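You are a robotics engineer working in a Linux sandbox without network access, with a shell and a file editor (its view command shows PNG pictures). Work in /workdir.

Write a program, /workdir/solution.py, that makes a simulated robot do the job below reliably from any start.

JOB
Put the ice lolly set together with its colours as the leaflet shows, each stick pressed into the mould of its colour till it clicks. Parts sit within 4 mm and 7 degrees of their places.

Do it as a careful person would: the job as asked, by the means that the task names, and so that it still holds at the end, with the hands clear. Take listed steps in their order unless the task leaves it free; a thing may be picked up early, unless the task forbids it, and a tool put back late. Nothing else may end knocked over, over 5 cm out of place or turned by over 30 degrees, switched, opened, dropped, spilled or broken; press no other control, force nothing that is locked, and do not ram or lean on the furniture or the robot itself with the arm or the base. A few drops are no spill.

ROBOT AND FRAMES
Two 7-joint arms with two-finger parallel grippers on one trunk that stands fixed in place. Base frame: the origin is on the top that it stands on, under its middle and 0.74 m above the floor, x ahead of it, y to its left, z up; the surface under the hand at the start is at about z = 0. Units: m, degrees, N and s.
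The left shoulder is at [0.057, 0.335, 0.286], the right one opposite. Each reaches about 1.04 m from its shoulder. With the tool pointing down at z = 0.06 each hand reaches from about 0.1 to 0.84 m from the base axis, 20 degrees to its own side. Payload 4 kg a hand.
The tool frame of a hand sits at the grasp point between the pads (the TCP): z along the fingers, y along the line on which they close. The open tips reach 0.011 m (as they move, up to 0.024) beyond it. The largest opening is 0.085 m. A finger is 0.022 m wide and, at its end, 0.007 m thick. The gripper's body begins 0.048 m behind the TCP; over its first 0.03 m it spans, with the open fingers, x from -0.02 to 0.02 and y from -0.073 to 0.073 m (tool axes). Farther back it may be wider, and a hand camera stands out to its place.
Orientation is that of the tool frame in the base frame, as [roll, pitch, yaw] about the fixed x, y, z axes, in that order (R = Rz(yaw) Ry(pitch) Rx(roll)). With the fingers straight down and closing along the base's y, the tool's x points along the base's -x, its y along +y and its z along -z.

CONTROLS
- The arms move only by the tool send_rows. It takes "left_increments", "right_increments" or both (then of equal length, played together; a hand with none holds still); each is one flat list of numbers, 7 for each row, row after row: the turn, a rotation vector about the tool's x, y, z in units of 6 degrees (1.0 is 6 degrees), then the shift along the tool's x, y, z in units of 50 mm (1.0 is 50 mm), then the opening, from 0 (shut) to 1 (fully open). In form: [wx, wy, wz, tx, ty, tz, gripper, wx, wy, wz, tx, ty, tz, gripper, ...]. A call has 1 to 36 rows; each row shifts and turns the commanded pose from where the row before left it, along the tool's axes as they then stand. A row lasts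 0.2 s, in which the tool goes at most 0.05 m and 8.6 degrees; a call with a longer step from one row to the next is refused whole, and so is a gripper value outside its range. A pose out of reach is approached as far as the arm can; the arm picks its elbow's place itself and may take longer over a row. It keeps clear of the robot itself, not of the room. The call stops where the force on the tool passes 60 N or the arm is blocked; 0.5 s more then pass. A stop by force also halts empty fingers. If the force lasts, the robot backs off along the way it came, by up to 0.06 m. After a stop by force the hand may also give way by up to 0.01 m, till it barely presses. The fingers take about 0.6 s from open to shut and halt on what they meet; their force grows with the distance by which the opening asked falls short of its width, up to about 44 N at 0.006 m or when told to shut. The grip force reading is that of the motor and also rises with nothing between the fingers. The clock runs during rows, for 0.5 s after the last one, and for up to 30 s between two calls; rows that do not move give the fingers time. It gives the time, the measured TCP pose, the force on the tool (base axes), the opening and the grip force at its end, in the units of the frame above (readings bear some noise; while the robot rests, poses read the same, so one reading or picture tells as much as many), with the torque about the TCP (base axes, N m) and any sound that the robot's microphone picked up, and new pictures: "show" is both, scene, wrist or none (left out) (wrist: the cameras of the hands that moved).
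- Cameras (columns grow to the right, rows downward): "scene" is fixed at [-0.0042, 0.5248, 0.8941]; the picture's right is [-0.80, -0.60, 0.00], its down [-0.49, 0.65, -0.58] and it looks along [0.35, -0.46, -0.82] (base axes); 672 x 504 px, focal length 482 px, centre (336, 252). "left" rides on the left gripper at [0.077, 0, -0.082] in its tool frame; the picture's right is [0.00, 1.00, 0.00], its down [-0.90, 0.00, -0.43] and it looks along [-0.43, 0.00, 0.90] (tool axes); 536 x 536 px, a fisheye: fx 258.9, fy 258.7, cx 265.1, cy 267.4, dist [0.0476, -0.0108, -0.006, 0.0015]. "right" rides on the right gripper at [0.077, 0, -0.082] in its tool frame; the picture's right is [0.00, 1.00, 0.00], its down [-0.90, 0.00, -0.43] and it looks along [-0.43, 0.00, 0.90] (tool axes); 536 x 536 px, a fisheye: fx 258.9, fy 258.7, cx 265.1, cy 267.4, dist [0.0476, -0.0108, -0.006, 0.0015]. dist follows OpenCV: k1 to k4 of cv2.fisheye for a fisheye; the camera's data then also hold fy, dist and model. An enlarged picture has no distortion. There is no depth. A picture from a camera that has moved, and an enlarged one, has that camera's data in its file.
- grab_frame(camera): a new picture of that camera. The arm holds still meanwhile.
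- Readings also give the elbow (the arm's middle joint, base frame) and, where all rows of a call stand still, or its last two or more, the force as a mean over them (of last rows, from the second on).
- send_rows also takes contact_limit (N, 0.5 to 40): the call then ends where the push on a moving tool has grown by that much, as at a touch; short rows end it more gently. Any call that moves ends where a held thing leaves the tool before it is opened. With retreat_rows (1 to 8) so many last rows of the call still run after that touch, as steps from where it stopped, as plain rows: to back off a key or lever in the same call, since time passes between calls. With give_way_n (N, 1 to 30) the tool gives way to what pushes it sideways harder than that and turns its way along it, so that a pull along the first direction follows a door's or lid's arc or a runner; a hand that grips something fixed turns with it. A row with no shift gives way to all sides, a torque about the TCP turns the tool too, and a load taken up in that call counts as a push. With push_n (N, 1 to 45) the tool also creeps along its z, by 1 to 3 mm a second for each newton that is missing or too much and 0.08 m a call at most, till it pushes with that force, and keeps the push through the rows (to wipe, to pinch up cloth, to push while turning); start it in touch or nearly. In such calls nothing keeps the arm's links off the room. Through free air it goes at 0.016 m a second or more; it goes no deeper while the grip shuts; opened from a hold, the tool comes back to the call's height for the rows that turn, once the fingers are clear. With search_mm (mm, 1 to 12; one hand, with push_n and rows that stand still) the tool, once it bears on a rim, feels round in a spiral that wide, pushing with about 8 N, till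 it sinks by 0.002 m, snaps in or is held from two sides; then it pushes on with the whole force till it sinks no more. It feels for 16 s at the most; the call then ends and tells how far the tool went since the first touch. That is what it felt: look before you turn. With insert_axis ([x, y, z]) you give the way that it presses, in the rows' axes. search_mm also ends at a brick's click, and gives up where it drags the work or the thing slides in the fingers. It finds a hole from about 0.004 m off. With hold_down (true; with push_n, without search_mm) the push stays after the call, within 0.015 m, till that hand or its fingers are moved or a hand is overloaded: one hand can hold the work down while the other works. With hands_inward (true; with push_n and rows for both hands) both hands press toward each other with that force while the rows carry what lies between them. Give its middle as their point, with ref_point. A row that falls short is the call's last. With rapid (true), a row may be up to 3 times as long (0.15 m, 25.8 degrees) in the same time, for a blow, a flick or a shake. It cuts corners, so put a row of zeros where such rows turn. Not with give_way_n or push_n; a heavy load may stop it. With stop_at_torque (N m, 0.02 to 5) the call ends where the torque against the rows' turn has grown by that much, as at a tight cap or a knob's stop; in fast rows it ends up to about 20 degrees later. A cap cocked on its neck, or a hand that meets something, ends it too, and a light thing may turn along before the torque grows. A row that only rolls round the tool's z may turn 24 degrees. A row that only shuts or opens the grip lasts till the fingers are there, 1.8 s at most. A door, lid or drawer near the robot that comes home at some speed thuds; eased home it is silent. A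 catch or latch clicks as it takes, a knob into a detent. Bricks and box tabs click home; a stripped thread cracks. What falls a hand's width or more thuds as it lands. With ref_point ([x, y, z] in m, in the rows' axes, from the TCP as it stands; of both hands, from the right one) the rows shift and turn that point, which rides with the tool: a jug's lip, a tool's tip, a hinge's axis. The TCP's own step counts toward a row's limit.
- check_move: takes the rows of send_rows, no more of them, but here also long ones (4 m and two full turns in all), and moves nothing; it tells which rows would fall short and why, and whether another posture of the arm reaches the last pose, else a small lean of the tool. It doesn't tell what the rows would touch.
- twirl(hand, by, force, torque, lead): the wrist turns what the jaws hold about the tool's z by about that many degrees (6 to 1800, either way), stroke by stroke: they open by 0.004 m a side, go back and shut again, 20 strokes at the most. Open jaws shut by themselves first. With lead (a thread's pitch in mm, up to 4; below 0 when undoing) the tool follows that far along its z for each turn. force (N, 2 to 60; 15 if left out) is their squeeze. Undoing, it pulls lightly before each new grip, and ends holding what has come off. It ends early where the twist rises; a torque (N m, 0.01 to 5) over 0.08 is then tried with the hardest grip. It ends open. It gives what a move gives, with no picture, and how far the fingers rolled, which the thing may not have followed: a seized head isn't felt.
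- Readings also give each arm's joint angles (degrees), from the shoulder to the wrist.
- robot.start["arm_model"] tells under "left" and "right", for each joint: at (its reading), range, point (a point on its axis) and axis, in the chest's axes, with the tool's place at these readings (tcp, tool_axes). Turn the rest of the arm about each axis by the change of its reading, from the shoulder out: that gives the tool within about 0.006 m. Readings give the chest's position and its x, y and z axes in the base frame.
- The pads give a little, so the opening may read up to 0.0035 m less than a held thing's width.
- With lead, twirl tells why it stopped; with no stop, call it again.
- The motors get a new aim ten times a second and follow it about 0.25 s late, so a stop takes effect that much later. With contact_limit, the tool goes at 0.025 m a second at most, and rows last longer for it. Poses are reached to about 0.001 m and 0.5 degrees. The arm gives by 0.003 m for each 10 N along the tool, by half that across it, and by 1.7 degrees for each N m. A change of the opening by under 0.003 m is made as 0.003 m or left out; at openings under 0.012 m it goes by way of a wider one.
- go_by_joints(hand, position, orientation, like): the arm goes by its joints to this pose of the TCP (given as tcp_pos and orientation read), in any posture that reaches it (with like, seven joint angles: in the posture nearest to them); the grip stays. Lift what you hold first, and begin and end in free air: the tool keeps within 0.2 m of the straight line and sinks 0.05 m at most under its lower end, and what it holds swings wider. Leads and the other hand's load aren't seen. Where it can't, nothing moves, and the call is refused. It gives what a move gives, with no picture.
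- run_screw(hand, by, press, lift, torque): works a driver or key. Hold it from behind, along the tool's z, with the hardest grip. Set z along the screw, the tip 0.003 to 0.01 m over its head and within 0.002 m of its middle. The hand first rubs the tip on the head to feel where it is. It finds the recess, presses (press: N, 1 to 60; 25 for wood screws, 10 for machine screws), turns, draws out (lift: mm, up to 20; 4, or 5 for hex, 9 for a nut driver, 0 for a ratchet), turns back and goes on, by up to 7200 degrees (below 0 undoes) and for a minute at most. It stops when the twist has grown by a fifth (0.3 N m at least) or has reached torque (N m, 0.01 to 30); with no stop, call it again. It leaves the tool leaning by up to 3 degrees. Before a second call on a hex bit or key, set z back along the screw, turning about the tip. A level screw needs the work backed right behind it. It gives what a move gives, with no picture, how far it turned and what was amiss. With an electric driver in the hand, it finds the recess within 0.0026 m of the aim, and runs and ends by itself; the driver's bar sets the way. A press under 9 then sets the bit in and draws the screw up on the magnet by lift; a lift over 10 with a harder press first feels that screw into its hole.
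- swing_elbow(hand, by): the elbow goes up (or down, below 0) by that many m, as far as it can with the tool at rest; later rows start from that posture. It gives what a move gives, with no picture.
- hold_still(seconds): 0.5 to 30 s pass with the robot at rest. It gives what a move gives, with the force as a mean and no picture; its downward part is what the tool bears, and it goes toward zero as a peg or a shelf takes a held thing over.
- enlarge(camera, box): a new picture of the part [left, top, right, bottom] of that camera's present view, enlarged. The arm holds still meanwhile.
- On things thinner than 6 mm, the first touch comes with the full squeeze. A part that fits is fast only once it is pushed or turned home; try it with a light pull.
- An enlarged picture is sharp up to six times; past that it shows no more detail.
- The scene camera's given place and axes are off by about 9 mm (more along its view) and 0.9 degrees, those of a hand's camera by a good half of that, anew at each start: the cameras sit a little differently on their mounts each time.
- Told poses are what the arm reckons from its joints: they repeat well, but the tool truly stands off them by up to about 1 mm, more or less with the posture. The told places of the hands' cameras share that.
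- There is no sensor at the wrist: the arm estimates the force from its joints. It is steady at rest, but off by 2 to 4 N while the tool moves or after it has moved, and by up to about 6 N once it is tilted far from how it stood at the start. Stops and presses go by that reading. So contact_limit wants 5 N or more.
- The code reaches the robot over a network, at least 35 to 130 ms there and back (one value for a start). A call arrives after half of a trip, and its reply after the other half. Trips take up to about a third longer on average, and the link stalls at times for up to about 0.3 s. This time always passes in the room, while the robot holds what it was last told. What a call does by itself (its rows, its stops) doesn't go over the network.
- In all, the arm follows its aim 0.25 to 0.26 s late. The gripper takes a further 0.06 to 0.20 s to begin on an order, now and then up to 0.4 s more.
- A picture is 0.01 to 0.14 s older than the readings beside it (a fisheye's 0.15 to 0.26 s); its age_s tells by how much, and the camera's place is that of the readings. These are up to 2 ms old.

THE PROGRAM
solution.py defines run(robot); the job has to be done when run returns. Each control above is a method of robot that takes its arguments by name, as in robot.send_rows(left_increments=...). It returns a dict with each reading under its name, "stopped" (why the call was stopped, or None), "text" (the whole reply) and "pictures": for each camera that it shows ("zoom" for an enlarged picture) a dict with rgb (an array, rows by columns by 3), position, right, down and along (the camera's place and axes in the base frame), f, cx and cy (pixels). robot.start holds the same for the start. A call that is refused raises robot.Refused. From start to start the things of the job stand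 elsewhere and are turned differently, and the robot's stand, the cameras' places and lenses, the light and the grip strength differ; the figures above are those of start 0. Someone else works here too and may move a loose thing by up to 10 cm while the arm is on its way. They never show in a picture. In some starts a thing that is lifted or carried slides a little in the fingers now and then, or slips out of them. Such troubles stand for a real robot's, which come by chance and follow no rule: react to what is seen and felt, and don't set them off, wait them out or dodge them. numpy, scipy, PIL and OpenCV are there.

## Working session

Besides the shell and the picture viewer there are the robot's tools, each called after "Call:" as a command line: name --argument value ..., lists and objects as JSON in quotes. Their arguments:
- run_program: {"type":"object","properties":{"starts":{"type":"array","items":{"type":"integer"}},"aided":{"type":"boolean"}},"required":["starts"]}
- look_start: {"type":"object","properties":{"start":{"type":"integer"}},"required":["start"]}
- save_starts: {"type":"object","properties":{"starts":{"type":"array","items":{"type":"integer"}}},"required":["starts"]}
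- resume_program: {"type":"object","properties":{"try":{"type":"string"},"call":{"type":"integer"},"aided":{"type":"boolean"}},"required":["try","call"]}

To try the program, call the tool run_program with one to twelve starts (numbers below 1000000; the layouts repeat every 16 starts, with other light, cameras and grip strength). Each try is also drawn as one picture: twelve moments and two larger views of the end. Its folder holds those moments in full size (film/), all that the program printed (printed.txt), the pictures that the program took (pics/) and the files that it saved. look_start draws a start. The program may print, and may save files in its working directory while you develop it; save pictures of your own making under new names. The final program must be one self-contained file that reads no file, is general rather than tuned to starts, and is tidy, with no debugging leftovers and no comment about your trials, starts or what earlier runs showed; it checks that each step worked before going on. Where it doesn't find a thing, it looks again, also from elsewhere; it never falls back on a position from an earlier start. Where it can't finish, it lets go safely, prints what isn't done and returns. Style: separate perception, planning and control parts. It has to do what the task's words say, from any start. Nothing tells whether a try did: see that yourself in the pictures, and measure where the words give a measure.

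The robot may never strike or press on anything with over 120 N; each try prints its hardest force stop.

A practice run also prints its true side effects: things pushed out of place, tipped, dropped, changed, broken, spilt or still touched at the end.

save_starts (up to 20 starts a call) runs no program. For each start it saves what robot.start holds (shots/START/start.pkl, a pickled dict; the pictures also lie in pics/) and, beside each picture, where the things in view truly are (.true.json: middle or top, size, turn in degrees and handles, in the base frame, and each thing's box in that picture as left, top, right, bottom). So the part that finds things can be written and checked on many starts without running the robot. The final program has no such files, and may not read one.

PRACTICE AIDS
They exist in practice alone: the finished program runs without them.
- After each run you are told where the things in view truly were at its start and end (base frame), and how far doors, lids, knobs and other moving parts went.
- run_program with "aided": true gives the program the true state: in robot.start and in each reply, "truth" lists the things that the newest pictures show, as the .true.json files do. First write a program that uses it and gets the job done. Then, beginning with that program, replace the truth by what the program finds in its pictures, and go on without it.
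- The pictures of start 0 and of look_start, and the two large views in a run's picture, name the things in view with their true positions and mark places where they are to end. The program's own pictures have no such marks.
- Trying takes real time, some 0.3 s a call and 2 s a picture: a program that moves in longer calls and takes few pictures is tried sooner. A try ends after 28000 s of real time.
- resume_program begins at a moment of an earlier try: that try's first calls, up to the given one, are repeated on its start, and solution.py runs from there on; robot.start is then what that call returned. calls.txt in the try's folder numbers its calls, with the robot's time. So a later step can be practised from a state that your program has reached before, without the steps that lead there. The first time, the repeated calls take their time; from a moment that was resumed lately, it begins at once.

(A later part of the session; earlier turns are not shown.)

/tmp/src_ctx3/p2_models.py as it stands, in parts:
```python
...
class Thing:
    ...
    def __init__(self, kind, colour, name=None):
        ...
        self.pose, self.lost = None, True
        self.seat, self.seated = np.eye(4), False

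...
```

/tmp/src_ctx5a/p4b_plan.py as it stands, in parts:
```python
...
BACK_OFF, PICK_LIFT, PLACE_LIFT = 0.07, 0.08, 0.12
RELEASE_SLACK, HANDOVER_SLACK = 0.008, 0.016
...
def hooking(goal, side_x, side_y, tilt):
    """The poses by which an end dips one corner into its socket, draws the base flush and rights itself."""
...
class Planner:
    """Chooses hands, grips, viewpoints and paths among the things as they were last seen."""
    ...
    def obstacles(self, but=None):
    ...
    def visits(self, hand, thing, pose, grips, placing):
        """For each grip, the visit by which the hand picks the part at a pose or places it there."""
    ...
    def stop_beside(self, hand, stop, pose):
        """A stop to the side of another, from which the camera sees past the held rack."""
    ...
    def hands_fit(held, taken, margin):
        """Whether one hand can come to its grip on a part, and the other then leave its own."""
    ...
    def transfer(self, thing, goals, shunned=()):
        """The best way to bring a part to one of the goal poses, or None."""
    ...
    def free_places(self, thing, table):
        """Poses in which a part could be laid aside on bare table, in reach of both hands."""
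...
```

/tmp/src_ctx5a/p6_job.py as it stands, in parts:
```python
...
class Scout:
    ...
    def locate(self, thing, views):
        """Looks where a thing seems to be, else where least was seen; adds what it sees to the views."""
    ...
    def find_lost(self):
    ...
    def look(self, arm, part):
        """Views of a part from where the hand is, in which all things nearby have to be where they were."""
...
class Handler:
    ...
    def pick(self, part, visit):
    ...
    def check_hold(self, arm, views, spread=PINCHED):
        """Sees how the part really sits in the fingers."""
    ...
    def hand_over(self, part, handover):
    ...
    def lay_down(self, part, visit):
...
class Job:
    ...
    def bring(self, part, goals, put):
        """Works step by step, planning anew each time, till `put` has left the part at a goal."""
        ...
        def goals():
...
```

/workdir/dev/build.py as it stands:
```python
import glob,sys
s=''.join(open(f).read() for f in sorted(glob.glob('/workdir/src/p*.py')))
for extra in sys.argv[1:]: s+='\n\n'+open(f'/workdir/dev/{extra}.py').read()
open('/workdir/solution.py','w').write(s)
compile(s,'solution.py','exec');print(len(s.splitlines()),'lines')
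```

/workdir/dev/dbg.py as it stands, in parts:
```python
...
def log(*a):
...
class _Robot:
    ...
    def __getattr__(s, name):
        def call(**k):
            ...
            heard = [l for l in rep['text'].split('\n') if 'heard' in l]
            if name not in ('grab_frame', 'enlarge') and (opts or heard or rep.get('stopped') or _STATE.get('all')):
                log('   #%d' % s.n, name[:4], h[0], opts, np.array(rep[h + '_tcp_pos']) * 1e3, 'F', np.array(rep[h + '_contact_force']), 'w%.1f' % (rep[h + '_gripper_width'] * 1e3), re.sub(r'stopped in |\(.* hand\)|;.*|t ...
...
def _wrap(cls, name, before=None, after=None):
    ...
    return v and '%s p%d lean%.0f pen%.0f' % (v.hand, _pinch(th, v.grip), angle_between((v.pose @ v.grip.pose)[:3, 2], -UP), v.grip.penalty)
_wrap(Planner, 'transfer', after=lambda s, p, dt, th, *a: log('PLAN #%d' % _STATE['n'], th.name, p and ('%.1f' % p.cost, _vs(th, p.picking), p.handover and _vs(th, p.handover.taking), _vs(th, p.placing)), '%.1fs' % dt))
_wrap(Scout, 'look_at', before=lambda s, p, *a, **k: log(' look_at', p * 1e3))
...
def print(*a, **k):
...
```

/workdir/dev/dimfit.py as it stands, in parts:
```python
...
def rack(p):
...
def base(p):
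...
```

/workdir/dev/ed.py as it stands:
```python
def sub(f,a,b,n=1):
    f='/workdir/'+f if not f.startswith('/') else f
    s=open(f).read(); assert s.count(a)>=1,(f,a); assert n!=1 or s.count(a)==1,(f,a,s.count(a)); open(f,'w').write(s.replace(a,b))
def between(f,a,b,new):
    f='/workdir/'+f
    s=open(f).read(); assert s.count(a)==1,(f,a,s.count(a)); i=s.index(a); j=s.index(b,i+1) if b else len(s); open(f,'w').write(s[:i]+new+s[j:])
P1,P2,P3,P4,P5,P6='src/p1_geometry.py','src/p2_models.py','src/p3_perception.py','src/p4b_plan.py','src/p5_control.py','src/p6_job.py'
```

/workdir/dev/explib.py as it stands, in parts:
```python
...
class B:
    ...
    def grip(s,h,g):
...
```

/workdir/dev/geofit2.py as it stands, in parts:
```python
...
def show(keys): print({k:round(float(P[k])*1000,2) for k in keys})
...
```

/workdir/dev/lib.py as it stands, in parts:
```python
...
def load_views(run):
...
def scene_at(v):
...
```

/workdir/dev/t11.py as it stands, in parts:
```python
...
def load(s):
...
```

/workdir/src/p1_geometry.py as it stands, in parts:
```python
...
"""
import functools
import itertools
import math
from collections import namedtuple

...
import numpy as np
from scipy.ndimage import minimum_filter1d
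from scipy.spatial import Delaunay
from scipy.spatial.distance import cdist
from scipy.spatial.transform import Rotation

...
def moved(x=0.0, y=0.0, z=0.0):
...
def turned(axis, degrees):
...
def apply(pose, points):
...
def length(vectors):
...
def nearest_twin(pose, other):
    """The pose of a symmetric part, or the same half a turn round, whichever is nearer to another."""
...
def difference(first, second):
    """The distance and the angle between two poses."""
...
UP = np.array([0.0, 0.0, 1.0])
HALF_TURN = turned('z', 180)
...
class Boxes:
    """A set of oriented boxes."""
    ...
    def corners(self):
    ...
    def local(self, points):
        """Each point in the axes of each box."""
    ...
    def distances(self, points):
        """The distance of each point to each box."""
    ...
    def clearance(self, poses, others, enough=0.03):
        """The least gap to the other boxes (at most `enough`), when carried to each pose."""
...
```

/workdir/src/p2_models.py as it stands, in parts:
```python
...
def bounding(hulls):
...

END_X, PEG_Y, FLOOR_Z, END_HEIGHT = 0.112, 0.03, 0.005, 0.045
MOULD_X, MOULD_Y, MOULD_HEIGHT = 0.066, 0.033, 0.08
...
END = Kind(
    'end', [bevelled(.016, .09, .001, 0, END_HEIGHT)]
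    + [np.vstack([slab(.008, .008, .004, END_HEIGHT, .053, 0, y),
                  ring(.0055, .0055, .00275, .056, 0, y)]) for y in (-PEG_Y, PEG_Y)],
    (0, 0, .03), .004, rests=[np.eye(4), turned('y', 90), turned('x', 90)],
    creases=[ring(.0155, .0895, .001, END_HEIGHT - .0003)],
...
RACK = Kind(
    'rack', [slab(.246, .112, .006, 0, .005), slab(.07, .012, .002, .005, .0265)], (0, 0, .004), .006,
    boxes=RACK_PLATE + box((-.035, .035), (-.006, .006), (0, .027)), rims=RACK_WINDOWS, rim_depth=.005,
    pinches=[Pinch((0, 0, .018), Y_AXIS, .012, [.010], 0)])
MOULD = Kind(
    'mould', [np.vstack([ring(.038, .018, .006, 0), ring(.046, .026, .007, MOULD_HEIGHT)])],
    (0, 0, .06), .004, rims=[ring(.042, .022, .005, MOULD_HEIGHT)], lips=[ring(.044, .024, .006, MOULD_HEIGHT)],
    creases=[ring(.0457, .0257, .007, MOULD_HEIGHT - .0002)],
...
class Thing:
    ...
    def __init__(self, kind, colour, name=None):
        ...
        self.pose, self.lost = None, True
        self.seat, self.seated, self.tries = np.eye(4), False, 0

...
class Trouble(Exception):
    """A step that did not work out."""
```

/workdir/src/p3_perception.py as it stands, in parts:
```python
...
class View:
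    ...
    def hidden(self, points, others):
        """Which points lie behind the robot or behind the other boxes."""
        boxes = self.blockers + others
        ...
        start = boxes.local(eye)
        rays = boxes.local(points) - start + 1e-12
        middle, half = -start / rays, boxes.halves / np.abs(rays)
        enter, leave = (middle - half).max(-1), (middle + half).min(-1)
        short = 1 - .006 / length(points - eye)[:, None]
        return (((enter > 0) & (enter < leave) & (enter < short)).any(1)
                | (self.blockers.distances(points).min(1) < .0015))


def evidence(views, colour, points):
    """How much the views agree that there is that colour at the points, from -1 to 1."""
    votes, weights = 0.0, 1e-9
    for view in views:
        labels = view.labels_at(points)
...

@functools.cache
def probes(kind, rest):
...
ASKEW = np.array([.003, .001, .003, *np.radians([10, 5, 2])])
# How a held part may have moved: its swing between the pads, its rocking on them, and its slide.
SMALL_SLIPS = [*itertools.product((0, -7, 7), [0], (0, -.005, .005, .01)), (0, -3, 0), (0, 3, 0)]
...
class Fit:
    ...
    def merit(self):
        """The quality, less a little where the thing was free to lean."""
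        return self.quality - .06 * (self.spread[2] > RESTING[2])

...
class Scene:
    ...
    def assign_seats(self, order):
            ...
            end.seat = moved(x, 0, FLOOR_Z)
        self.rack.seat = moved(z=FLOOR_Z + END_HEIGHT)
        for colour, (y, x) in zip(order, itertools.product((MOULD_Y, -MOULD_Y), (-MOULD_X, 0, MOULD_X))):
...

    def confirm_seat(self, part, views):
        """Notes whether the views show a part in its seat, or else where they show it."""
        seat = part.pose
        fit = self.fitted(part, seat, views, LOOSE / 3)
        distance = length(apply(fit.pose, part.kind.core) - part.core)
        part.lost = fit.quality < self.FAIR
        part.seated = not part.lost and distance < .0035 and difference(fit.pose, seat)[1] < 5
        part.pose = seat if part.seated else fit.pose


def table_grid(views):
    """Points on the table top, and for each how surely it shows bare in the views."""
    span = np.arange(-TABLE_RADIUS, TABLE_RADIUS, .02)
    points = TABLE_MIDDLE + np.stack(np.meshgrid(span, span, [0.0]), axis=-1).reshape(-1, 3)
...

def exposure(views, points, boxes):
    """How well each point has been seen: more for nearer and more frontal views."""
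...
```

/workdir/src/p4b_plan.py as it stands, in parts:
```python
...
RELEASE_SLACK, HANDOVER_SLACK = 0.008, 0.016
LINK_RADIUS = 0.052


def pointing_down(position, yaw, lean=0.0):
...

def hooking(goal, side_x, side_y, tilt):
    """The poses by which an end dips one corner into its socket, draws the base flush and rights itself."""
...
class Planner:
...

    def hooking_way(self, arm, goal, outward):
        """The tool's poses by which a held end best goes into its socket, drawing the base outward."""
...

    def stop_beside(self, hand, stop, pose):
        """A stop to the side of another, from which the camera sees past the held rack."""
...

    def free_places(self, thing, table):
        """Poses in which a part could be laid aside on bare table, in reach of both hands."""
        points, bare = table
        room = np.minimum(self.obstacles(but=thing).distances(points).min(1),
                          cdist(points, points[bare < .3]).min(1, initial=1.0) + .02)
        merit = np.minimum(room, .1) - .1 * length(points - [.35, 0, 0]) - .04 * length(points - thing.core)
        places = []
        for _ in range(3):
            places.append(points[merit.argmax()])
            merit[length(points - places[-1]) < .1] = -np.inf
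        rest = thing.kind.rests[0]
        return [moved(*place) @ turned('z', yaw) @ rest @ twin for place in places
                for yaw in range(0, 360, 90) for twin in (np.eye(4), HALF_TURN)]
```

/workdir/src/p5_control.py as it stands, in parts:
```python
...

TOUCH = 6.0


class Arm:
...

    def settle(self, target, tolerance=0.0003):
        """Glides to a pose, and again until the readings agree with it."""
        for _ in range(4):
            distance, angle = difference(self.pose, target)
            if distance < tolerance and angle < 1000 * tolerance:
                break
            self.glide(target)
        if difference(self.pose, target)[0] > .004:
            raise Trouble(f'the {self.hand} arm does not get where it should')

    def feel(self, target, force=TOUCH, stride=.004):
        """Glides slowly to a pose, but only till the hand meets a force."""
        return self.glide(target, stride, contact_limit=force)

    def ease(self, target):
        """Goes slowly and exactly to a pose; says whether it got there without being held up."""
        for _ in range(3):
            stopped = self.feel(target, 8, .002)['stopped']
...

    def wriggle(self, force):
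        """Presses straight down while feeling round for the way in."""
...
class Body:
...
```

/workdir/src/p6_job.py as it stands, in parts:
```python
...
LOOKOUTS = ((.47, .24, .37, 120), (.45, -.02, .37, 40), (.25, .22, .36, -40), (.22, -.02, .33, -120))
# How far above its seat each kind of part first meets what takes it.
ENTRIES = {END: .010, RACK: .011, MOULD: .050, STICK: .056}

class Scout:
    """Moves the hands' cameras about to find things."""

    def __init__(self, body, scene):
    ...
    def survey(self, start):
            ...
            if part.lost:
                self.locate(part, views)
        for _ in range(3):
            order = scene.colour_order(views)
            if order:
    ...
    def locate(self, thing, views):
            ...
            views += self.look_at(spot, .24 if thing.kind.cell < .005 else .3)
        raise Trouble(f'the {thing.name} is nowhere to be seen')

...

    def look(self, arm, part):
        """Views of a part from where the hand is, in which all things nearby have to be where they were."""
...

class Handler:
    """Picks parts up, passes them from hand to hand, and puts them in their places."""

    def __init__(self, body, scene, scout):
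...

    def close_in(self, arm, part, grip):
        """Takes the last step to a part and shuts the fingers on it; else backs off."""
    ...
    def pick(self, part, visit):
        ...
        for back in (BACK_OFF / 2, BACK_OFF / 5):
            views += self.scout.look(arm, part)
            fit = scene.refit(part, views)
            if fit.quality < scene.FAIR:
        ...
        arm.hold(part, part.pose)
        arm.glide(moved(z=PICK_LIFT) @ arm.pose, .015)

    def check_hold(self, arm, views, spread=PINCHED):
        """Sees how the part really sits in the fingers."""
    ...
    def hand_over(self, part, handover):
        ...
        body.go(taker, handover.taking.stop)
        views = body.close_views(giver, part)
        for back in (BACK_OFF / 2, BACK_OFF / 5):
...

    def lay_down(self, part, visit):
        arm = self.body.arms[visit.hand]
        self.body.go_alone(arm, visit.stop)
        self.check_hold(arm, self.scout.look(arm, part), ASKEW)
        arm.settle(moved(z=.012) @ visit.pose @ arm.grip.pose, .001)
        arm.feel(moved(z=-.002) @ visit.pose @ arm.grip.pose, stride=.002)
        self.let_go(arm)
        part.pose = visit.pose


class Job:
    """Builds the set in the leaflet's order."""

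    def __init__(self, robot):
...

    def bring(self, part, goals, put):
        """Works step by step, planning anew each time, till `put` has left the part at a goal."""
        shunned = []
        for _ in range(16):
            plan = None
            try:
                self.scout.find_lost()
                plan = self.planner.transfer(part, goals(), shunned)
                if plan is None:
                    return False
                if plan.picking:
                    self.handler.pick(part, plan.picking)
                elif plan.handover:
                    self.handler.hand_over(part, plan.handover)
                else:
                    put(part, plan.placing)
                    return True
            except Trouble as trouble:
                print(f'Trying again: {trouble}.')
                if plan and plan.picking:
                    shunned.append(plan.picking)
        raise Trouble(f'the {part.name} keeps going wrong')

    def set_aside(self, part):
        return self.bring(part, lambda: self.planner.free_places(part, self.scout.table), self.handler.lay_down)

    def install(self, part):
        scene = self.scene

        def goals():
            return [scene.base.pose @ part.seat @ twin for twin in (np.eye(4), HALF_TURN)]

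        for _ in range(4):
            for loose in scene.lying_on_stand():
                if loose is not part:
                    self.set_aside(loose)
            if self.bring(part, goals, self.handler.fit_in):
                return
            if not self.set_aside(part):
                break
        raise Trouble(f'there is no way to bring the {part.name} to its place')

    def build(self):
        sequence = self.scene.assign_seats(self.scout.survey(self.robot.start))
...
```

View /tmp/m.png

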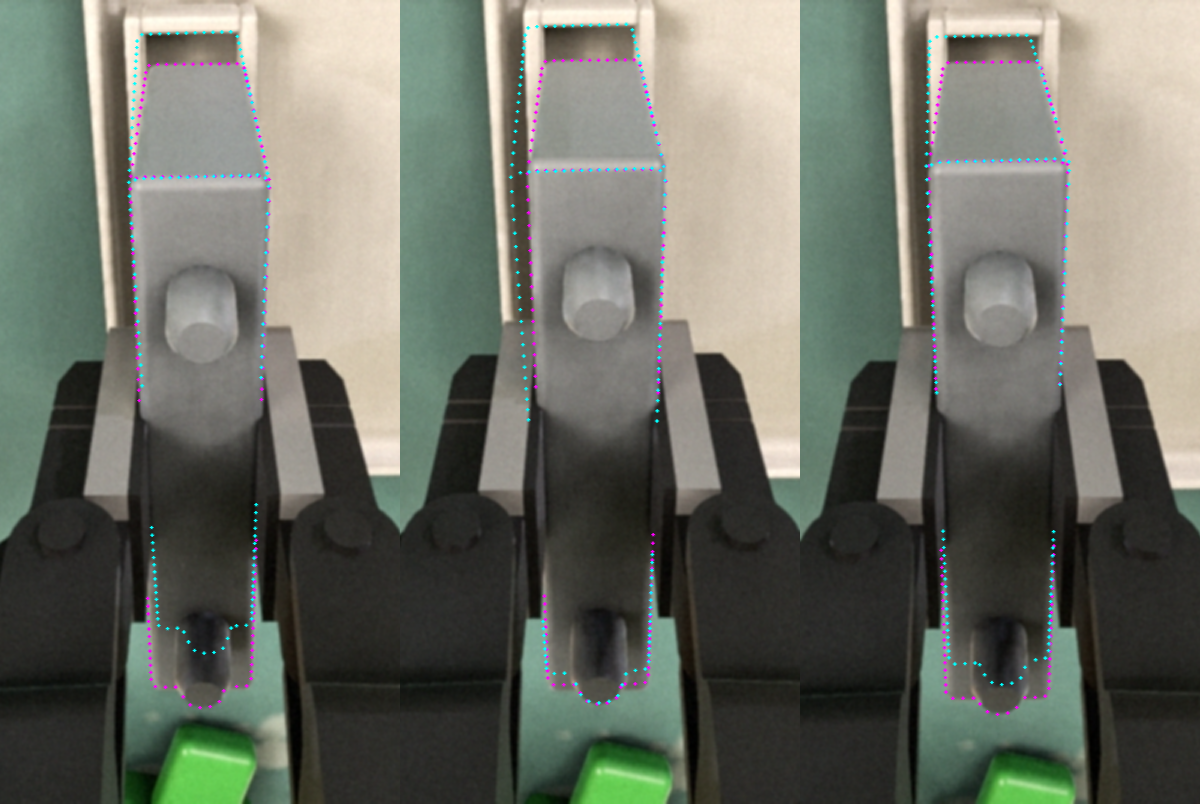

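```bash
cd /workdir; cat > /tmp/e7.py <<'E'
exec(open('/workdir/dev/ed.py').read())
# --- planning
between(P4,"def hooking(goal","@functools.cache","")
between(P4,"    def hooking_way","    def stop_beside","")
between(P4,"    def free_places",None,'''    def free_places(self, thing, table):
        """Poses in which a part could be laid aside on bare table, best in reach of both hands."""
        points, bare = table
        rest = thing.kind.rests[0]
        outline_box = bounding([apply(rest, thing.kind.points)])
        clutter = Boxes([moved(*point) for point in points[~bare]], np.full(((~bare).sum(), 3), .01))
        spots = points[bare & (length(points - SHARED_REACH) < .42)][::3]
        poses = np.array([moved(*spot) @ turned('z', yaw) for spot in spots for yaw in range(0, 360, 45)])
        room = outline_box.clearance(poses, self.obstacles(but=thing) + clutter, .05)
        merit = room - .1 * length(poses[:, :3, 3] - SHARED_REACH) - .03 * length(poses[:, :3, 3] - thing.core)
        places = []
        for best in np.argsort(-merit):
            if room[best] > .015 and all(distance > .08 or angle > 50 for distance, angle in
                                         (difference(poses[best], place) for place in places)):
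                places.append(poses[best])
                if len(places) == 14:
                    break
        return [place @ rest @ twin for place in places for twin in (np.eye(4), HALF_TURN)]
''')
sub(P4,"LINK_RADIUS = 0.052\n","LINK_RADIUS = 0.052\nSHARED_REACH = np.array([.38, 0, 0])\n")
sub(P1,"from scipy.spatial.distance import cdist\n","")
sub(P1,"import functools\n","import copy\nimport functools\n")
# --- perception
sub(P3,'''        rays = boxes.local(points) - start + 1e-12
''','''        ends = boxes.local(points)
        rays = ends - start + 1e-12
''')
between(P3,"        return (((enter > 0)","\n\n\ndef evidence",'''        behind = (enter > 0) & (enter < leave) & (enter < short)
        margins = np.where(np.arange(len(boxes.halves)) < len(self.blockers.halves), .0015, -.0015)
        return (behind | ((np.abs(ends) - boxes.halves).max(-1) < margins)).any(1)''')
sub(P3,'"""Which points lie behind the robot or behind the other boxes."""','"""Which points lie behind or in the other boxes, or behind or close by the robot."""')
between(P3,"    def confirm_seat","\n\ndef table_grid",'''    def confirm_seat(self, part, views):
        """Notes whether the views show a part in its seat, or else where they show it."""
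        seat = self.base.pose @ part.seat
        fit = max((self.fitted(part, seat, views, spread) for spread in (SEATED, LOOSE / 3)), key=Fit.merit)
        distance = length(apply(fit.pose, part.kind.core) - apply(seat, part.kind.core))
        part.lost = fit.quality < self.FAIR
        part.seated = not part.lost and distance < .004 and difference(fit.pose, seat)[1] < 5
        part.pose = seat if part.seated else fit.pose
''')
sub(P3,"self.quality - .06 * (self.spread[2] > RESTING[2])","self.quality - .06 * (self.spread[2] > SEATED[2])")
sub(P3,"self.rack.seat = moved(z=FLOOR_Z + END_HEIGHT)","self.rack.seat = moved(z=RACK_Z)")
sub(P2,"END_X, PEG_Y, FLOOR_Z, END_HEIGHT = 0.112, 0.03, 0.005, 0.045","END_X, PEG_Y, FLOOR_Z, END_HEIGHT, RACK_Z = 0.112, 0.03, 0.005, 0.045, 0.0507")
sub(P2,"self.seat, self.seated, self.tries = np.eye(4), False, 0","self.seat, self.seated = np.eye(4), False")
between(P3,"def table_grid","def exposure",'''def table_grid(views, known=Boxes()):
    """Points on the table top, and which of them are bare but for the known things."""
    span = np.arange(-TABLE_RADIUS, TABLE_RADIUS, .02)
    points = TABLE_MIDDLE + np.stack(np.meshgrid(span, span, [0.0]), axis=-1).reshape(-1, 3)
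    bare = evidence(views, 'table', points)
    inside = Delaunay(points[bare > .6, :2]).find_simplex(points[:, :2]) >= 0
    shaded = np.mean([view.hidden(points, known) for view in views], axis=0) - np.mean(
        [view.hidden(points, Boxes()) for view in views], axis=0)
    bare = (bare + 2 * shaded > .3) | (known.distances(points).min(1, initial=1.0) < .015)
    return points[inside], (bare & binary_erosion(inside.reshape(len(span), -1), iterations=3).ravel())[inside]


''')
sub(P1,"from scipy.ndimage import minimum_filter1d","from scipy.ndimage import binary_erosion, minimum_filter1d")
# --- control
between(P5,"    def settle","    def wriggle",'''    def settle(self, target, tolerance=0.0003):
        """Glides warily to a pose, and again until the readings agree with it."""
        for _ in range(4):
            distance, angle = difference(self.pose, target)
            if distance < tolerance and angle < 1000 * tolerance or self.feel(target, BUMP, .005)['stopped']:
                break
        if difference(self.pose, target)[0] > .004:
            raise Trouble(f'the {self.hand} arm does not get where it should')

    def feel(self, target, force=TOUCH, stride=.004):
        """Glides slowly to a pose, but only till the hand meets a force."""
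        return self.glide(target, stride, contact_limit=force)

    def rise(self, height):
        self.glide(moved(z=height) @ self.pose, .012)

''')
sub(P5,"TOUCH = 6.0\n","TOUCH, BUMP = 6.0, 14.0\n")
# --- job
between(P6,"# How far above its seat","\n\nclass Scout",'''# For each kind of part: how far above its seat it hangs clear, how far above it the tight part of
# the way begins, and how much play it has there.
Fitting = namedtuple('Fitting', 'clear tight play')
FITTINGS = {END: Fitting(.010, .010, .0008), RACK: Fitting(.011, .011, .002),
            MOULD: Fitting(.051, .051, .003), STICK: Fitting(.056, .006, .0015)}
# Where to feel for a seat: along and across it in units of the play, and turned by degrees.
NUDGES = ((0, 0, 0), (0, 0, 0), (1, 0, 0), (-1, 0, 0), (0, 1, 0), (0, -1, 0), (0, 0, .8), (0, 0, -.8))
''')
sub(P6,"""                self.locate(part, views)
        for _ in range(3):""","""                self.locate(part, views)
        self.table = table_grid(views, boxes_of(scene.parts))
        for _ in range(3):""")
between(P6,"    def look(self, arm, part)","\n\nclass Handler",'''    def verify(self, view):
        """Makes sure that all things near the camera are still where they were."""
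        scene, loads = self.scene, [arm.load for arm in self.body.arms.values()]
        absent = scene.absent([thing for thing in scene.things
                               if thing not in loads and (thing is scene.anchor or not thing.seated)], view)
        for thing in absent:
            thing.lost = True
        if absent:
            raise Trouble(f'the {absent[0].name} is not where it was')
''')
sub(P6,"""            views += self.scout.look(arm, part)
            fit = scene.refit""","""            views += self.look(arm, part)
            fit = scene.refit""")
sub(P6,"        arm.glide(moved(z=PICK_LIFT) @ arm.pose, .015)\n","        arm.rise(PICK_LIFT)\n")
sub(P6,"    def close_in(self",'''    def look(self, arm, thing, spread=PINCHED):
        """Close views of a thing; the hold on what is held and the things round it are checked in them."""
        views = self.body.close_views(arm, thing)
        if arm.load:
            self.check_hold(arm, views, spread)
        self.scout.verify(views[0])
        return views

    def close_in(self''')
sub(P6,"    def check_hold(self, arm, views, spread=PINCHED):","    def check_hold(self, arm, views, spread):")
between(P6,"        views = body.close_views(giver, part)","    def lay_down",'''        self.check_hold(giver, body.close_views(giver, part), ASKEW)
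        views = []
        for back in (BACK_OFF / 2, BACK_OFF / 5):
            views += body.close_views(taker, part)
            self.check_hold(giver, views, OFFERED)
            if not self.planner.hands_fit(giver.grip, grip, .002):
                raise Trouble(f'the {part.name} has shifted in the {giver.hand} hand')
            taker.settle(part.pose @ grip.pose @ moved(z=-back), .0006)
        self.close_in(taker, part, grip)
        taker.hold(part, part.pose)
        giver.open(giver.width + HANDOVER_SLACK)
        giver.glide(giver.pose @ moved(z=-BACK_OFF))
        self.check_hold(taker, body.close_views(taker, part), PINCHED)

    def see_stand(self, views):
        scene, anchor = self.scene, self.scene.anchor
        fit = scene.refit(anchor, views)
        if fit.quality < scene.GOOD:
            anchor.lost = True
            raise Trouble(f'the {anchor.name} is not where it was')
        scene.note(anchor, fit.pose)

    def aim(self, arm, goal):
        """Looks at the held part and at its seat; returns the goal as it now appears."""
        scene, part, views = self.scene, arm.load, self.look(arm, arm.load)
        if part is not scene.rack:
            self.see_stand(views)
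        seat = scene.base.pose @ part.seat
        if part.kind is STICK:
            mould = scene.moulds[part.colour]
            fit = scene.fitted(mould, mould.pose, views, SEATED)
            if fit.quality > scene.FAIR:
                seat[:2, 3] = apply(fit.pose, MOULD_HEIGHT * UP)[:2]
        goal = nearest_twin(seat, goal)
        if not self.planner.visits(arm.hand, part, goal, [arm.grip], True)[0]:
            raise Trouble(f'the {part.name} cannot go in as it is held')
        return goal

    @staticmethod
    def push_home(arm, goal):
        """Lowers the held part toward its seat, and presses a stick in; says whether it is home."""
        part, fitting = arm.load, FITTINGS[arm.load.kind]

        def gap():
            return part.pose[2, 3] - goal[2, 3]

        reply = arm.feel(moved(z=-.004) @ goal @ arm.grip.pose, stride=2 * fitting.play)
        if part.kind is STICK:
            return 'click' in reply['text'] or gap() < .012 and any(
                'click' in arm.feel(moved(z=-.02) @ arm.pose, force, .002)['text'] for force in PRESSES)
        if .003 < gap() < fitting.tight - .004:
            arm.feel(moved(z=-.004 - gap()) @ arm.pose, 10, .002)
        return gap() < .003

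    def insert(self, arm, goal):
        """Feels for the seat at and round the goal; says whether the held part went home."""
        part, fitting = arm.load, FITTINGS[arm.load.kind]
        for along, across, turn in NUDGES:
            nudged = goal @ moved(along * fitting.play, across * fitting.play) @ turned('z', turn)
            arm.settle(moved(z=fitting.tight + .005) @ nudged @ arm.grip.pose)
            if self.push_home(arm, nudged):
                return True
            arm.rise(goal[2, 3] + fitting.tight + .006 - part.pose[2, 3])
        return False

    def let_go(self, arm):
        arm.open(arm.width + RELEASE_SLACK)
        arm.glide(arm.pose @ moved(z=-BACK_OFF))

    def fit_in(self, part, visit):
        """Puts a held part into its seat and checks it there."""
        arm, goal, scene = self.body.arms[visit.hand], visit.pose, self.scene
        beside = part is scene.rack and self.planner.stop_beside(arm.hand, visit.stop, goal)
        if beside:
            self.body.go_alone(arm, beside)
            self.see_stand(self.look(arm, scene.base))
        self.body.go_alone(arm, visit.stop)
        goal = self.aim(arm, goal)
        arm.settle(moved(z=FITTINGS[part.kind].clear + .014) @ goal @ arm.grip.pose, .0006)
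        goal = self.aim(arm, goal)
        arm.settle(moved(z=FITTINGS[part.kind].clear + .009) @ goal @ arm.grip.pose, .0006)
        if not self.insert(arm, goal):
            arm.rise(goal[2, 3] + PLACE_LIFT - part.pose[2, 3])
            raise Misfit(f'the {part.name} did not go home')
        self.let_go(arm)
        views = self.body.close_views(arm, part)
        if part is not scene.rack:
            scene.note(scene.anchor, scene.refit(scene.anchor, views).pose)
        scene.confirm_seat(part, views)
        if not part.seated:
            raise Trouble(f'the {part.name} does not sit in its place')

''')
between(P6,"    def lay_down","\n\nclass Job",'''    def lay_down(self, part, visit):
        arm = self.body.arms[visit.hand]
        self.body.go_alone(arm, visit.stop)
        self.look(arm, part, ASKEW)
        arm.settle(moved(z=.012) @ visit.pose @ arm.grip.pose, .001)
        arm.feel(moved(z=-.002) @ visit.pose @ arm.grip.pose, stride=.002)
        self.let_go(arm)
        part.pose = visit.pose
''')
between(P6,"    def bring","    def build",'''    def bring(self, part, goals, put):
        """Works step by step, planning anew each time; says whether `put` has left the part at a goal."""
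        shunned, troubles = [], Counter()
        while troubles.total() < 14:
            plan = None
            try:
                self.scout.find_lost()
                plan = self.planner.transfer(part, goals(), shunned)
                if plan is None or troubles[Misfit] == 2:
                    return False
                if plan.picking:
                    self.handler.pick(part, plan.picking)
                elif plan.handover:
                    self.handler.hand_over(part, plan.handover)
                else:
                    put(part, plan.placing)
                    return True
            except Trouble as trouble:
                print(f'Trying again: {trouble}.')
                troubles[type(trouble)] += 5 if isinstance(trouble, Missing) else 1
                if plan and plan.picking:
                    shunned.append(plan.picking)
        raise Trouble(f'the {part.name} keeps going wrong')

    def seats(self, part):
        return [self.scene.base.pose @ part.seat @ twin for twin in (np.eye(4), HALF_TURN)]

    def set_aside(self, part):
        """Lays a part on the table, if possible where it can be taken straight to its seat."""
        def leads_on(place):
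            laid = copy.copy(part)
            laid.pose = place
            return self.planner.transfer(laid, self.seats(part))

        def places():
            free = self.planner.free_places(part, self.scout.table)
            return list(filter(leads_on, free)) or free

        return self.bring(part, places, self.handler.lay_down)

    def install(self, part):
        for _ in range(4):
            for loose in self.scene.lying_on_stand():
                if loose is not part:
                    self.set_aside(loose)
            if self.bring(part, lambda: self.seats(part), self.handler.fit_in):
                return
            self.set_aside(part)
        raise Trouble(f'there is no way to bring the {part.name} to its place')

''')
sub(P6,"raise Trouble(f'the {thing.name} is nowhere to be seen')","raise Missing(f'the {thing.name} is nowhere to be seen')")
sub(P6,"# Where to feel for a seat","# The forces with which a stick is pressed, till it clicks.\nPRESSES = (25, 38)\n# Where to feel for a seat")
sub(P2,'    """A step that did not work out."""\n','''    """A step that did not work out."""


class Misfit(Trouble):
    """A part did not go into its seat as it was held."""


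class Missing(Trouble):
    """A search for a thing was in vain."""
''')
sub(P1,"from collections import namedtuple","from collections import Counter, namedtuple")
sub(P3,"# How a held part may have moved","OFFERED = np.array([.003, .003, .003, *np.radians([3, 3, 3])])\n# How a held part may have moved")
sub('dev/dbg.py',"and (opts or heard or rep.get('stopped') or _STATE.get('all'))","and (opts and opts.get('contact_limit') != BUMP or heard or rep.get('stopped') or _STATE.get('all'))")
sub('dev/dbg.py',"_wrap(Planner, 'transfer', after=lambda s, p, dt, th, *a: log(","_wrap(Planner, 'transfer', after=lambda s, p, dt, th, *a: th in s.things and log(")
E
python /tmp/e7.py && python dev/build.py dbg && python --version; grep -n "wriggle" src/*
```

```text
1946 lines
Python 3.13.15
src/p5_control.py:94:    def wriggle(self, force):
```

```bash
cd /workdir; cat > /tmp/t25.py <<'E'
import sys;sys.path.insert(0,'/workdir/dev')
from lib import *
ims=[]
for run in sys.argv[1:]:
    s=int(run.split('start')[1])%16
    V=load_views(run);sc=scene_at(V[13]);t0=time.time()
    table=table_grid(V[1:13],boxes_of(sc.parts));print('grid',time.time()-t0)
    start=pickle.load(open(f'/workdir/shots/{s}/start.pkl','rb'));R=dict(start);arms={h:Arm(None,h,R) for h in ('left','right')};P=Planner(start,arms,sc.things)
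    im=np.zeros((700,700,3),np.uint8);px=lambda p:(int(350-p[1]*420),int(520-p[0]*420))
    for p,b in zip(*table): cv2.circle(im,px(p),3,(60,120,60) if b else (200,60,60),-1)
    for t in sc.things:
        for c in t.boxes().corners(): 
            if np.abs(c).max()<1.5: cv2.polylines(im,[cv2.convexHull(np.array([px(p) for p in c]))],True,(200,200,200))
    for t,col in ((sc.rack,(255,255,0)),(sc.moulds['red'],(0,200,255))):
        t0=time.time();F=P.free_places(t,table);print(len(F),time.time()-t0)
        for f in F[::2]: cv2.polylines(im,[cv2.convexHull(np.array([px(p) for p in apply(f,t.kind.points)]))],True,col)
    ims.append(im[130:640])
cv2.imwrite('/tmp/m.png',np.hstack(ims)[...,::-1])
E
OMP_NUM_THREADS=1 python /tmp/t25.py 015_start10 015_start3
```

```text
grid 1.8821892738342285
16 0.44760775566101074
28 0.2418217658996582
grid 1.6889188289642334
24 0.3876066207885742
28 0.2572660446166992
```

View /tmp/m.png

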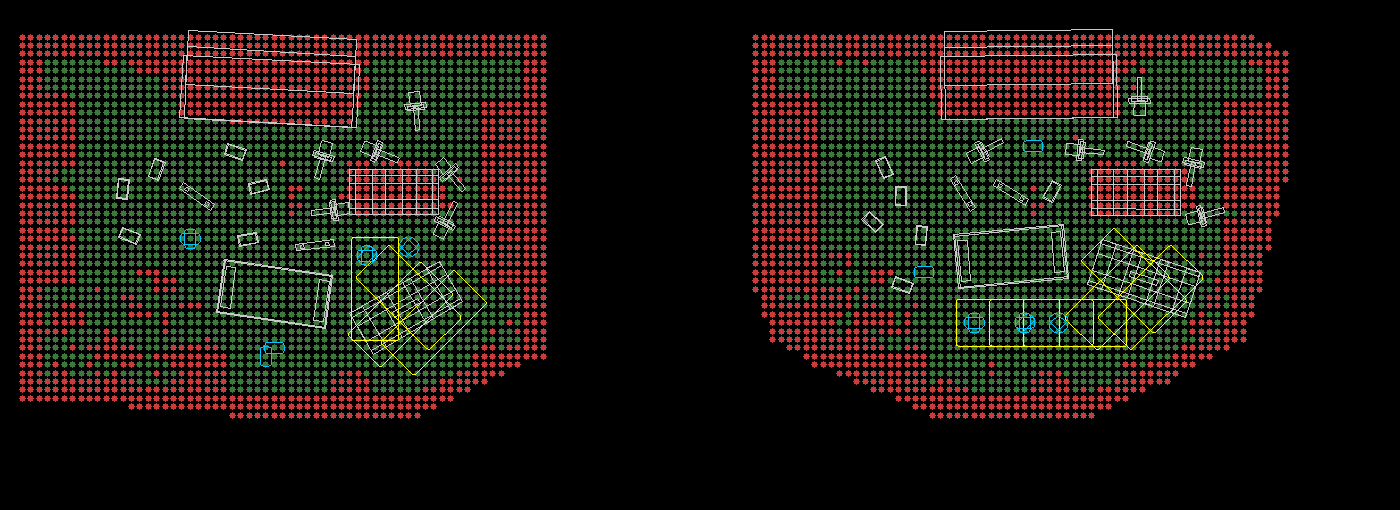

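```bash
cd /workdir; cat > /tmp/e8.py <<'E'
exec(open('/workdir/dev/ed.py').read())
between(P5,"    def wriggle","    def open","")
E
python /tmp/e8.py; python dev/build.py dbg
```

```text
1942 lines
```

Call:
run_program --starts '[0,3,10,2]'

```text
start 0: the program ran to its end; ended at 119 s after 36 calls; force stops 0; side effects: none; picture: runs/016_start0/film.png
truly, at the start (base frame, m): lolly stand base middle [0.321, 0.125, 0.008], turned -105.0 degrees; stand end middle [0.471, 0.056, 0.028], turned -3.0 degrees; stand end middle [0.471, 0.185, 0.028], turned 16.0 degrees; mould rack middle [0.32, -0.218, 0.014], turned -92.0 degrees; red lolly mould middle [0.274, 0.368, 0.04], turned -70.0 degrees; orange lolly mould middle [0.383, 0.509, 0.04], turned 22.0 degrees; yellow lolly mould middle [0.289, 0.492, 0.04], turned -119.0 degrees; green lolly mould middle [0.537, 0.265, 0.04], turned -167.0 degrees; blue lolly mould middle [0.467, 0.476, 0.04], turned -29.0 degrees; purple lolly mould middle [0.402, 0.385, 0.04], turned -117.0 degrees; red lolly stick middle [0.585, 0.101, 0.018], turned -147.0 degrees; orange lolly stick middle [0.205, -0.151, 0.018], turned -54.0 degrees; yellow lolly stick middle [0.443, -0.35, 0.018], turned -126.0 degrees; green lolly stick middle [0.504, -0.05, 0.018], turned -124.0 degrees; blue lolly stick middle [0.594, -0.303, 0.018], turned -159.0 degrees; purple lolly stick middle [0.591, -0.151, 0.018], turned 67.0 degrees
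truly, at the end (base frame, m): lolly stand base middle [0.321, 0.125, 0.008], turned -105.0 degrees; stand end middle [0.471, 0.056, 0.028], turned -3.0 degrees; stand end middle [0.471, 0.185, 0.028], turned 16.0 degrees; mould rack middle [0.32, -0.218, 0.014], turned -92.0 degrees; red lolly mould middle [0.274, 0.368, 0.04], turned -70.0 degrees; orange lolly mould middle [0.383, 0.509, 0.04], turned 22.0 degrees; yellow lolly mould middle [0.289, 0.492, 0.04], turned -119.0 degrees; green lolly mould middle [0.537, 0.265, 0.04], turned -167.0 degrees; blue lolly mould middle [0.467, 0.476, 0.04], turned -29.0 degrees; purple lolly mould middle [0.402, 0.385, 0.04], turned -117.0 degrees; red lolly stick middle [0.585, 0.101, 0.018], turned -147.0 degrees; orange lolly stick middle [0.205, -0.151, 0.018], turned -54.0 degrees; yellow lolly stick middle [0.443, -0.35, 0.018], turned -126.0 degrees; green lolly stick middle [0.504, -0.05, 0.018], turned -124.0 degrees; blue lolly stick middle [0.594, -0.303, 0.018], turned -159.0 degrees; purple lolly stick middle [0.591, -0.151, 0.018], turned 67.0 degrees
lution.py", line 862, in absent
    fits = [self.fitted(thing, thing.pose, [view], RESTING, (8, 5, 3, 2)) for thing in near]
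            ~~~~~~~~~~~^^^^^^^^^^^^^^^^^^^^^^^^^^^^^^^^^^^^^^^^^^^^^^^^^^
  File "solution.py", line 1916, in _fitted
    f = _old_fitted(self, thing, pose, views, spread, *a)
  File "solution.py", line 808, in fitted
    adjust([fit], reaches)
    ~~~~~~^^^^^^^^^^^^^^^^
  File "solution.py", line 753, in adjust
    fit.misses, fit.leverage, _ = map(np.concatenate, zip(*matches))
    ^^^^^^^^^^^^^^^^^^^^^^^^^^^
ValueError: not enough values to unpack (expected 3, got 0)

start 3: the program ran to its end; ended at 102 s after 28 calls; force stops 0; side effects: none; picture: runs/016_start3/film.png
truly, at the start (base frame, m): lolly stand base middle [0.319, 0.091, 0.008], turned -85.0 degrees; stand end middle [0.468, 0.206, 0.028], turned 122.0 degrees; stand end middle [0.47, 0.092, 0.028], turned 148.0 degrees; mould rack middle [0.266, -0.225, 0.014], turned 72.0 degrees; red lolly mould middle [0.249, 0.349, 0.04], turned -112.0 degrees; orange lolly mould middle [0.461, 0.354, 0.04], turned 180.0 degrees; yellow lolly mould middle [0.473, -0.006, 0.04], turned -30.0 degrees; green lolly mould middle [0.528, 0.394, 0.04], turned 22.0 degrees; blue lolly mould middle [0.367, 0.305, 0.04], turned -3.0 degrees; purple lolly mould middle [0.399, 0.42, 0.04], turned 45.0 degrees; red lolly stick middle [0.418, -0.374, 0.018], turned -166.0 degrees; orange lolly stick middle [0.57, -0.085, 0.018], turned 174.0 degrees; yellow lolly stick middle [0.701, -0.214, 0.018], turned -90.0 degrees; green lolly stick middle [0.571, -0.227, 0.018], turned -20.0 degrees; blue lolly stick middle [0.531, -0.34, 0.018], turned 78.0 degrees; purple lolly stick middle [0.573, 0.151, 0.018], turned -151.0 degrees
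truly, at the end (base frame, m): lolly stand base middle [0.319, 0.091, 0.008], turned -85.0 degrees; stand end middle [0.468, 0.206, 0.028], turned 122.0 degrees; stand end middle [0.47, 0.092, 0.028], turned 148.0 degrees; mould rack middle [0.266, -0.225, 0.014], turned 72.0 degrees; red lolly mould middle [0.249, 0.349, 0.04], turned -112.0 degrees; orange lolly mould middle [0.461, 0.354, 0.04], turned 180.0 degrees; yellow lolly mould middle [0.473, -0.006, 0.04], turned -30.0 degrees; green lolly mould middle [0.528, 0.394, 0.04], turned 22.0 degrees; blue lolly mould middle [0.367, 0.305, 0.04], turned -3.0 degrees; purple lolly mould middle [0.399, 0.42, 0.04], turned 45.0 degrees; red lolly stick middle [0.418, -0.374, 0.018], turned -166.0 degrees; orange lolly stick middle [0.57, -0.085, 0.018], turned 174.0 degrees; yellow lolly stick middle [0.701, -0.214, 0.018], turned -90.0 degrees; green lolly stick middle [0.571, -0.227, 0.018], turned -20.0 degrees; blue lolly stick middle [0.531, -0.34, 0.018], turned 78.0 degrees; purple lolly stick middle [0.573, 0.151, 0.018], turned -151.0 degrees
lution.py", line 862, in absent
    fits = [self.fitted(thing, thing.pose, [view], RESTING, (8, 5, 3, 2)) for thing in near]
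            ~~~~~~~~~~~^^^^^^^^^^^^^^^^^^^^^^^^^^^^^^^^^^^^^^^^^^^^^^^^^^
  File "solution.py", line 1916, in _fitted
    f = _old_fitted(self, thing, pose, views, spread, *a)
  File "solution.py", line 808, in fitted
    adjust([fit], reaches)
    ~~~~~~^^^^^^^^^^^^^^^^
  File "solution.py", line 753, in adjust
    fit.misses, fit.leverage, _ = map(np.concatenate, zip(*matches))
    ^^^^^^^^^^^^^^^^^^^^^^^^^^^
ValueError: not enough values to unpack (expected 3, got 0)

start 10: the program ran to its end; ended at 123 s after 37 calls; force stops 0; side effects: none; picture: runs/016_start10/film.png
truly, at the start (base frame, m): lolly stand base middle [0.228, 0.18, 0.008], turned -98.0 degrees; stand end middle [0.459, 0.366, 0.028], turned 145.0 degrees; stand end middle [0.343, 0.084, 0.028], turned 7.0 degrees; mould rack middle [0.195, -0.133, 0.014], turned 120.0 degrees; red lolly mould middle [0.365, 0.527, 0.04], turned 68.0 degrees; orange lolly mould middle [0.476, 0.543, 0.04], turned 175.0 degrees; yellow lolly mould middle [0.358, 0.243, 0.04], turned 102.0 degrees; green lolly mould middle [0.523, 0.462, 0.04], turned -19.0 degrees; blue lolly mould middle [0.565, 0.275, 0.04], turned 71.0 degrees; purple lolly mould middle [0.482, 0.218, 0.04], turned 104.0 degrees; red lolly stick middle [0.562, -0.073, 0.018], turned 159.0 degrees; orange lolly stick middle [0.405, -0.23, 0.018], turned -117.0 degrees; yellow lolly stick middle [0.508, -0.242, 0.018], turned 130.0 degrees; green lolly stick middle [0.425, 0.048, 0.018], turned 7.0 degrees; blue lolly stick middle [0.545, 0.067, 0.018], turned 74.0 degrees; purple lolly stick middle [0.663, -0.157, 0.018], turned 95.0 degrees
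truly, at the end (base frame, m): lolly stand base middle [0.228, 0.18, 0.008], turned -98.0 degrees; stand end middle [0.459, 0.366, 0.028], turned 145.0 degrees; stand end middle [0.343, 0.084, 0.028], turned 7.0 degrees; mould rack middle [0.195, -0.133, 0.014], turned 120.0 degrees; red lolly mould middle [0.365, 0.527, 0.04], turned 68.0 degrees; orange lolly mould middle [0.476, 0.543, 0.04], turned 175.0 degrees; yellow lolly mould middle [0.358, 0.243, 0.04], turned 102.0 degrees; green lolly mould middle [0.523, 0.462, 0.04], turned -19.0 degrees; blue lolly mould middle [0.565, 0.275, 0.04], turned 71.0 degrees; purple lolly mould middle [0.482, 0.218, 0.04], turned 104.0 degrees; red lolly stick middle [0.562, -0.073, 0.018], turned 159.0 degrees; orange lolly stick middle [0.405, -0.23, 0.018], turned -117.0 degrees; yellow lolly stick middle [0.508, -0.242, 0.018], turned 130.0 degrees; green lolly stick middle [0.425, 0.048, 0.018], turned 7.0 degrees; blue lolly stick middle [0.545, 0.067, 0.018], turned 74.0 degrees; purple lolly stick middle [0.663, -0.157, 0.018], turned 95.0 degrees
lution.py", line 862, in absent
    fits = [self.fitted(thing, thing.pose, [view], RESTING, (8, 5, 3, 2)) for thing in near]
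            ~~~~~~~~~~~^^^^^^^^^^^^^^^^^^^^^^^^^^^^^^^^^^^^^^^^^^^^^^^^^^
  File "solution.py", line 1916, in _fitted
    f = _old_fitted(self, thing, pose, views, spread, *a)
  File "solution.py", line 808, in fitted
    adjust([fit], reaches)
    ~~~~~~^^^^^^^^^^^^^^^^
  File "solution.py", line 753, in adjust
    fit.misses, fit.leverage, _ = map(np.concatenate, zip(*matches))
    ^^^^^^^^^^^^^^^^^^^^^^^^^^^
ValueError: not enough values to unpack (expected 3, got 0)

start 2: the program ran to its end; ended at 106 s after 29 calls; force stops 0; side effects: none; picture: runs/016_start2/film.png
truly, at the start (base frame, m): lolly stand base middle [0.311, 0.02, 0.008], turned -90.0 degrees; stand end middle [0.339, 0.327, 0.028], turned 132.0 degrees; stand end middle [0.537, 0.043, 0.028], turned 52.0 degrees; mould rack middle [0.254, -0.257, 0.014], turned 18.0 degrees; red lolly mould middle [0.156, 0.092, 0.04], turned 117.0 degrees; orange lolly mould middle [0.424, 0.367, 0.04], turned -5.0 degrees; yellow lolly mould middle [0.462, 0.091, 0.04], turned 99.0 degrees; green lolly mould middle [0.556, 0.15, 0.04], turned 142.0 degrees; blue lolly mould middle [0.59, -0.068, 0.04], turned -89.0 degrees; purple lolly mould middle [0.453, 0.313, 0.04], turned 81.0 degrees; red lolly stick middle [0.571, -0.278, 0.018], turned 130.0 degrees; orange lolly stick middle [0.593, -0.385, 0.018], turned -41.0 degrees; yellow lolly stick middle [0.58, -0.163, 0.018], turned -166.0 degrees; green lolly stick middle [0.437, -0.06, 0.018], turned -139.0 degrees; blue lolly stick middle [0.394, -0.407, 0.018], turned 124.0 degrees; purple lolly stick middle [0.441, -0.255, 0.052], turned -90.0 degrees
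truly, at the end (base frame, m): lolly stand base middle [0.311, 0.02, 0.008], turned -90.0 degrees; stand end middle [0.339, 0.327, 0.028], turned 132.0 degrees; stand end middle [0.537, 0.043, 0.028], turned 52.0 degrees; mould rack middle [0.254, -0.257, 0.014], turned 18.0 degrees; red lolly mould middle [0.156, 0.092, 0.04], turned 117.0 degrees; orange lolly mould middle [0.424, 0.367, 0.04], turned -5.0 degrees; yellow lolly mould middle [0.462, 0.091, 0.04], turned 99.0 degrees; green lolly mould middle [0.556, 0.15, 0.04], turned 142.0 degrees; blue lolly mould middle [0.59, -0.068, 0.04], turned -89.0 degrees; purple lolly mould middle [0.453, 0.313, 0.04], turned 81.0 degrees; red lolly stick middle [0.571, -0.278, 0.018], turned 130.0 degrees; orange lolly stick middle [0.593, -0.385, 0.018], turned -41.0 degrees; yellow lolly stick middle [0.58, -0.163, 0.018], turned -166.0 degrees; green lolly stick middle [0.437, -0.06, 0.018], turned -139.0 degrees; blue lolly stick middle [0.394, -0.407, 0.018], turned 124.0 degrees; purple lolly stick middle [0.441, -0.255, 0.052], turned -90.0 degrees
lution.py", line 862, in absent
    fits = [self.fitted(thing, thing.pose, [view], RESTING, (8, 5, 3, 2)) for thing in near]
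            ~~~~~~~~~~~^^^^^^^^^^^^^^^^^^^^^^^^^^^^^^^^^^^^^^^^^^^^^^^^^^
  File "solution.py", line 1916, in _fitted
    f = _old_fitted(self, thing, pose, views, spread, *a)
  File "solution.py", line 808, in fitted
    adjust([fit], reaches)
    ~~~~~~^^^^^^^^^^^^^^^^
  File "solution.py", line 753, in adjust
    fit.misses, fit.leverage, _ = map(np.concatenate, zip(*matches))
    ^^^^^^^^^^^^^^^^^^^^^^^^^^^
ValueError: not enough values to unpack (expected 3, got 0)
```

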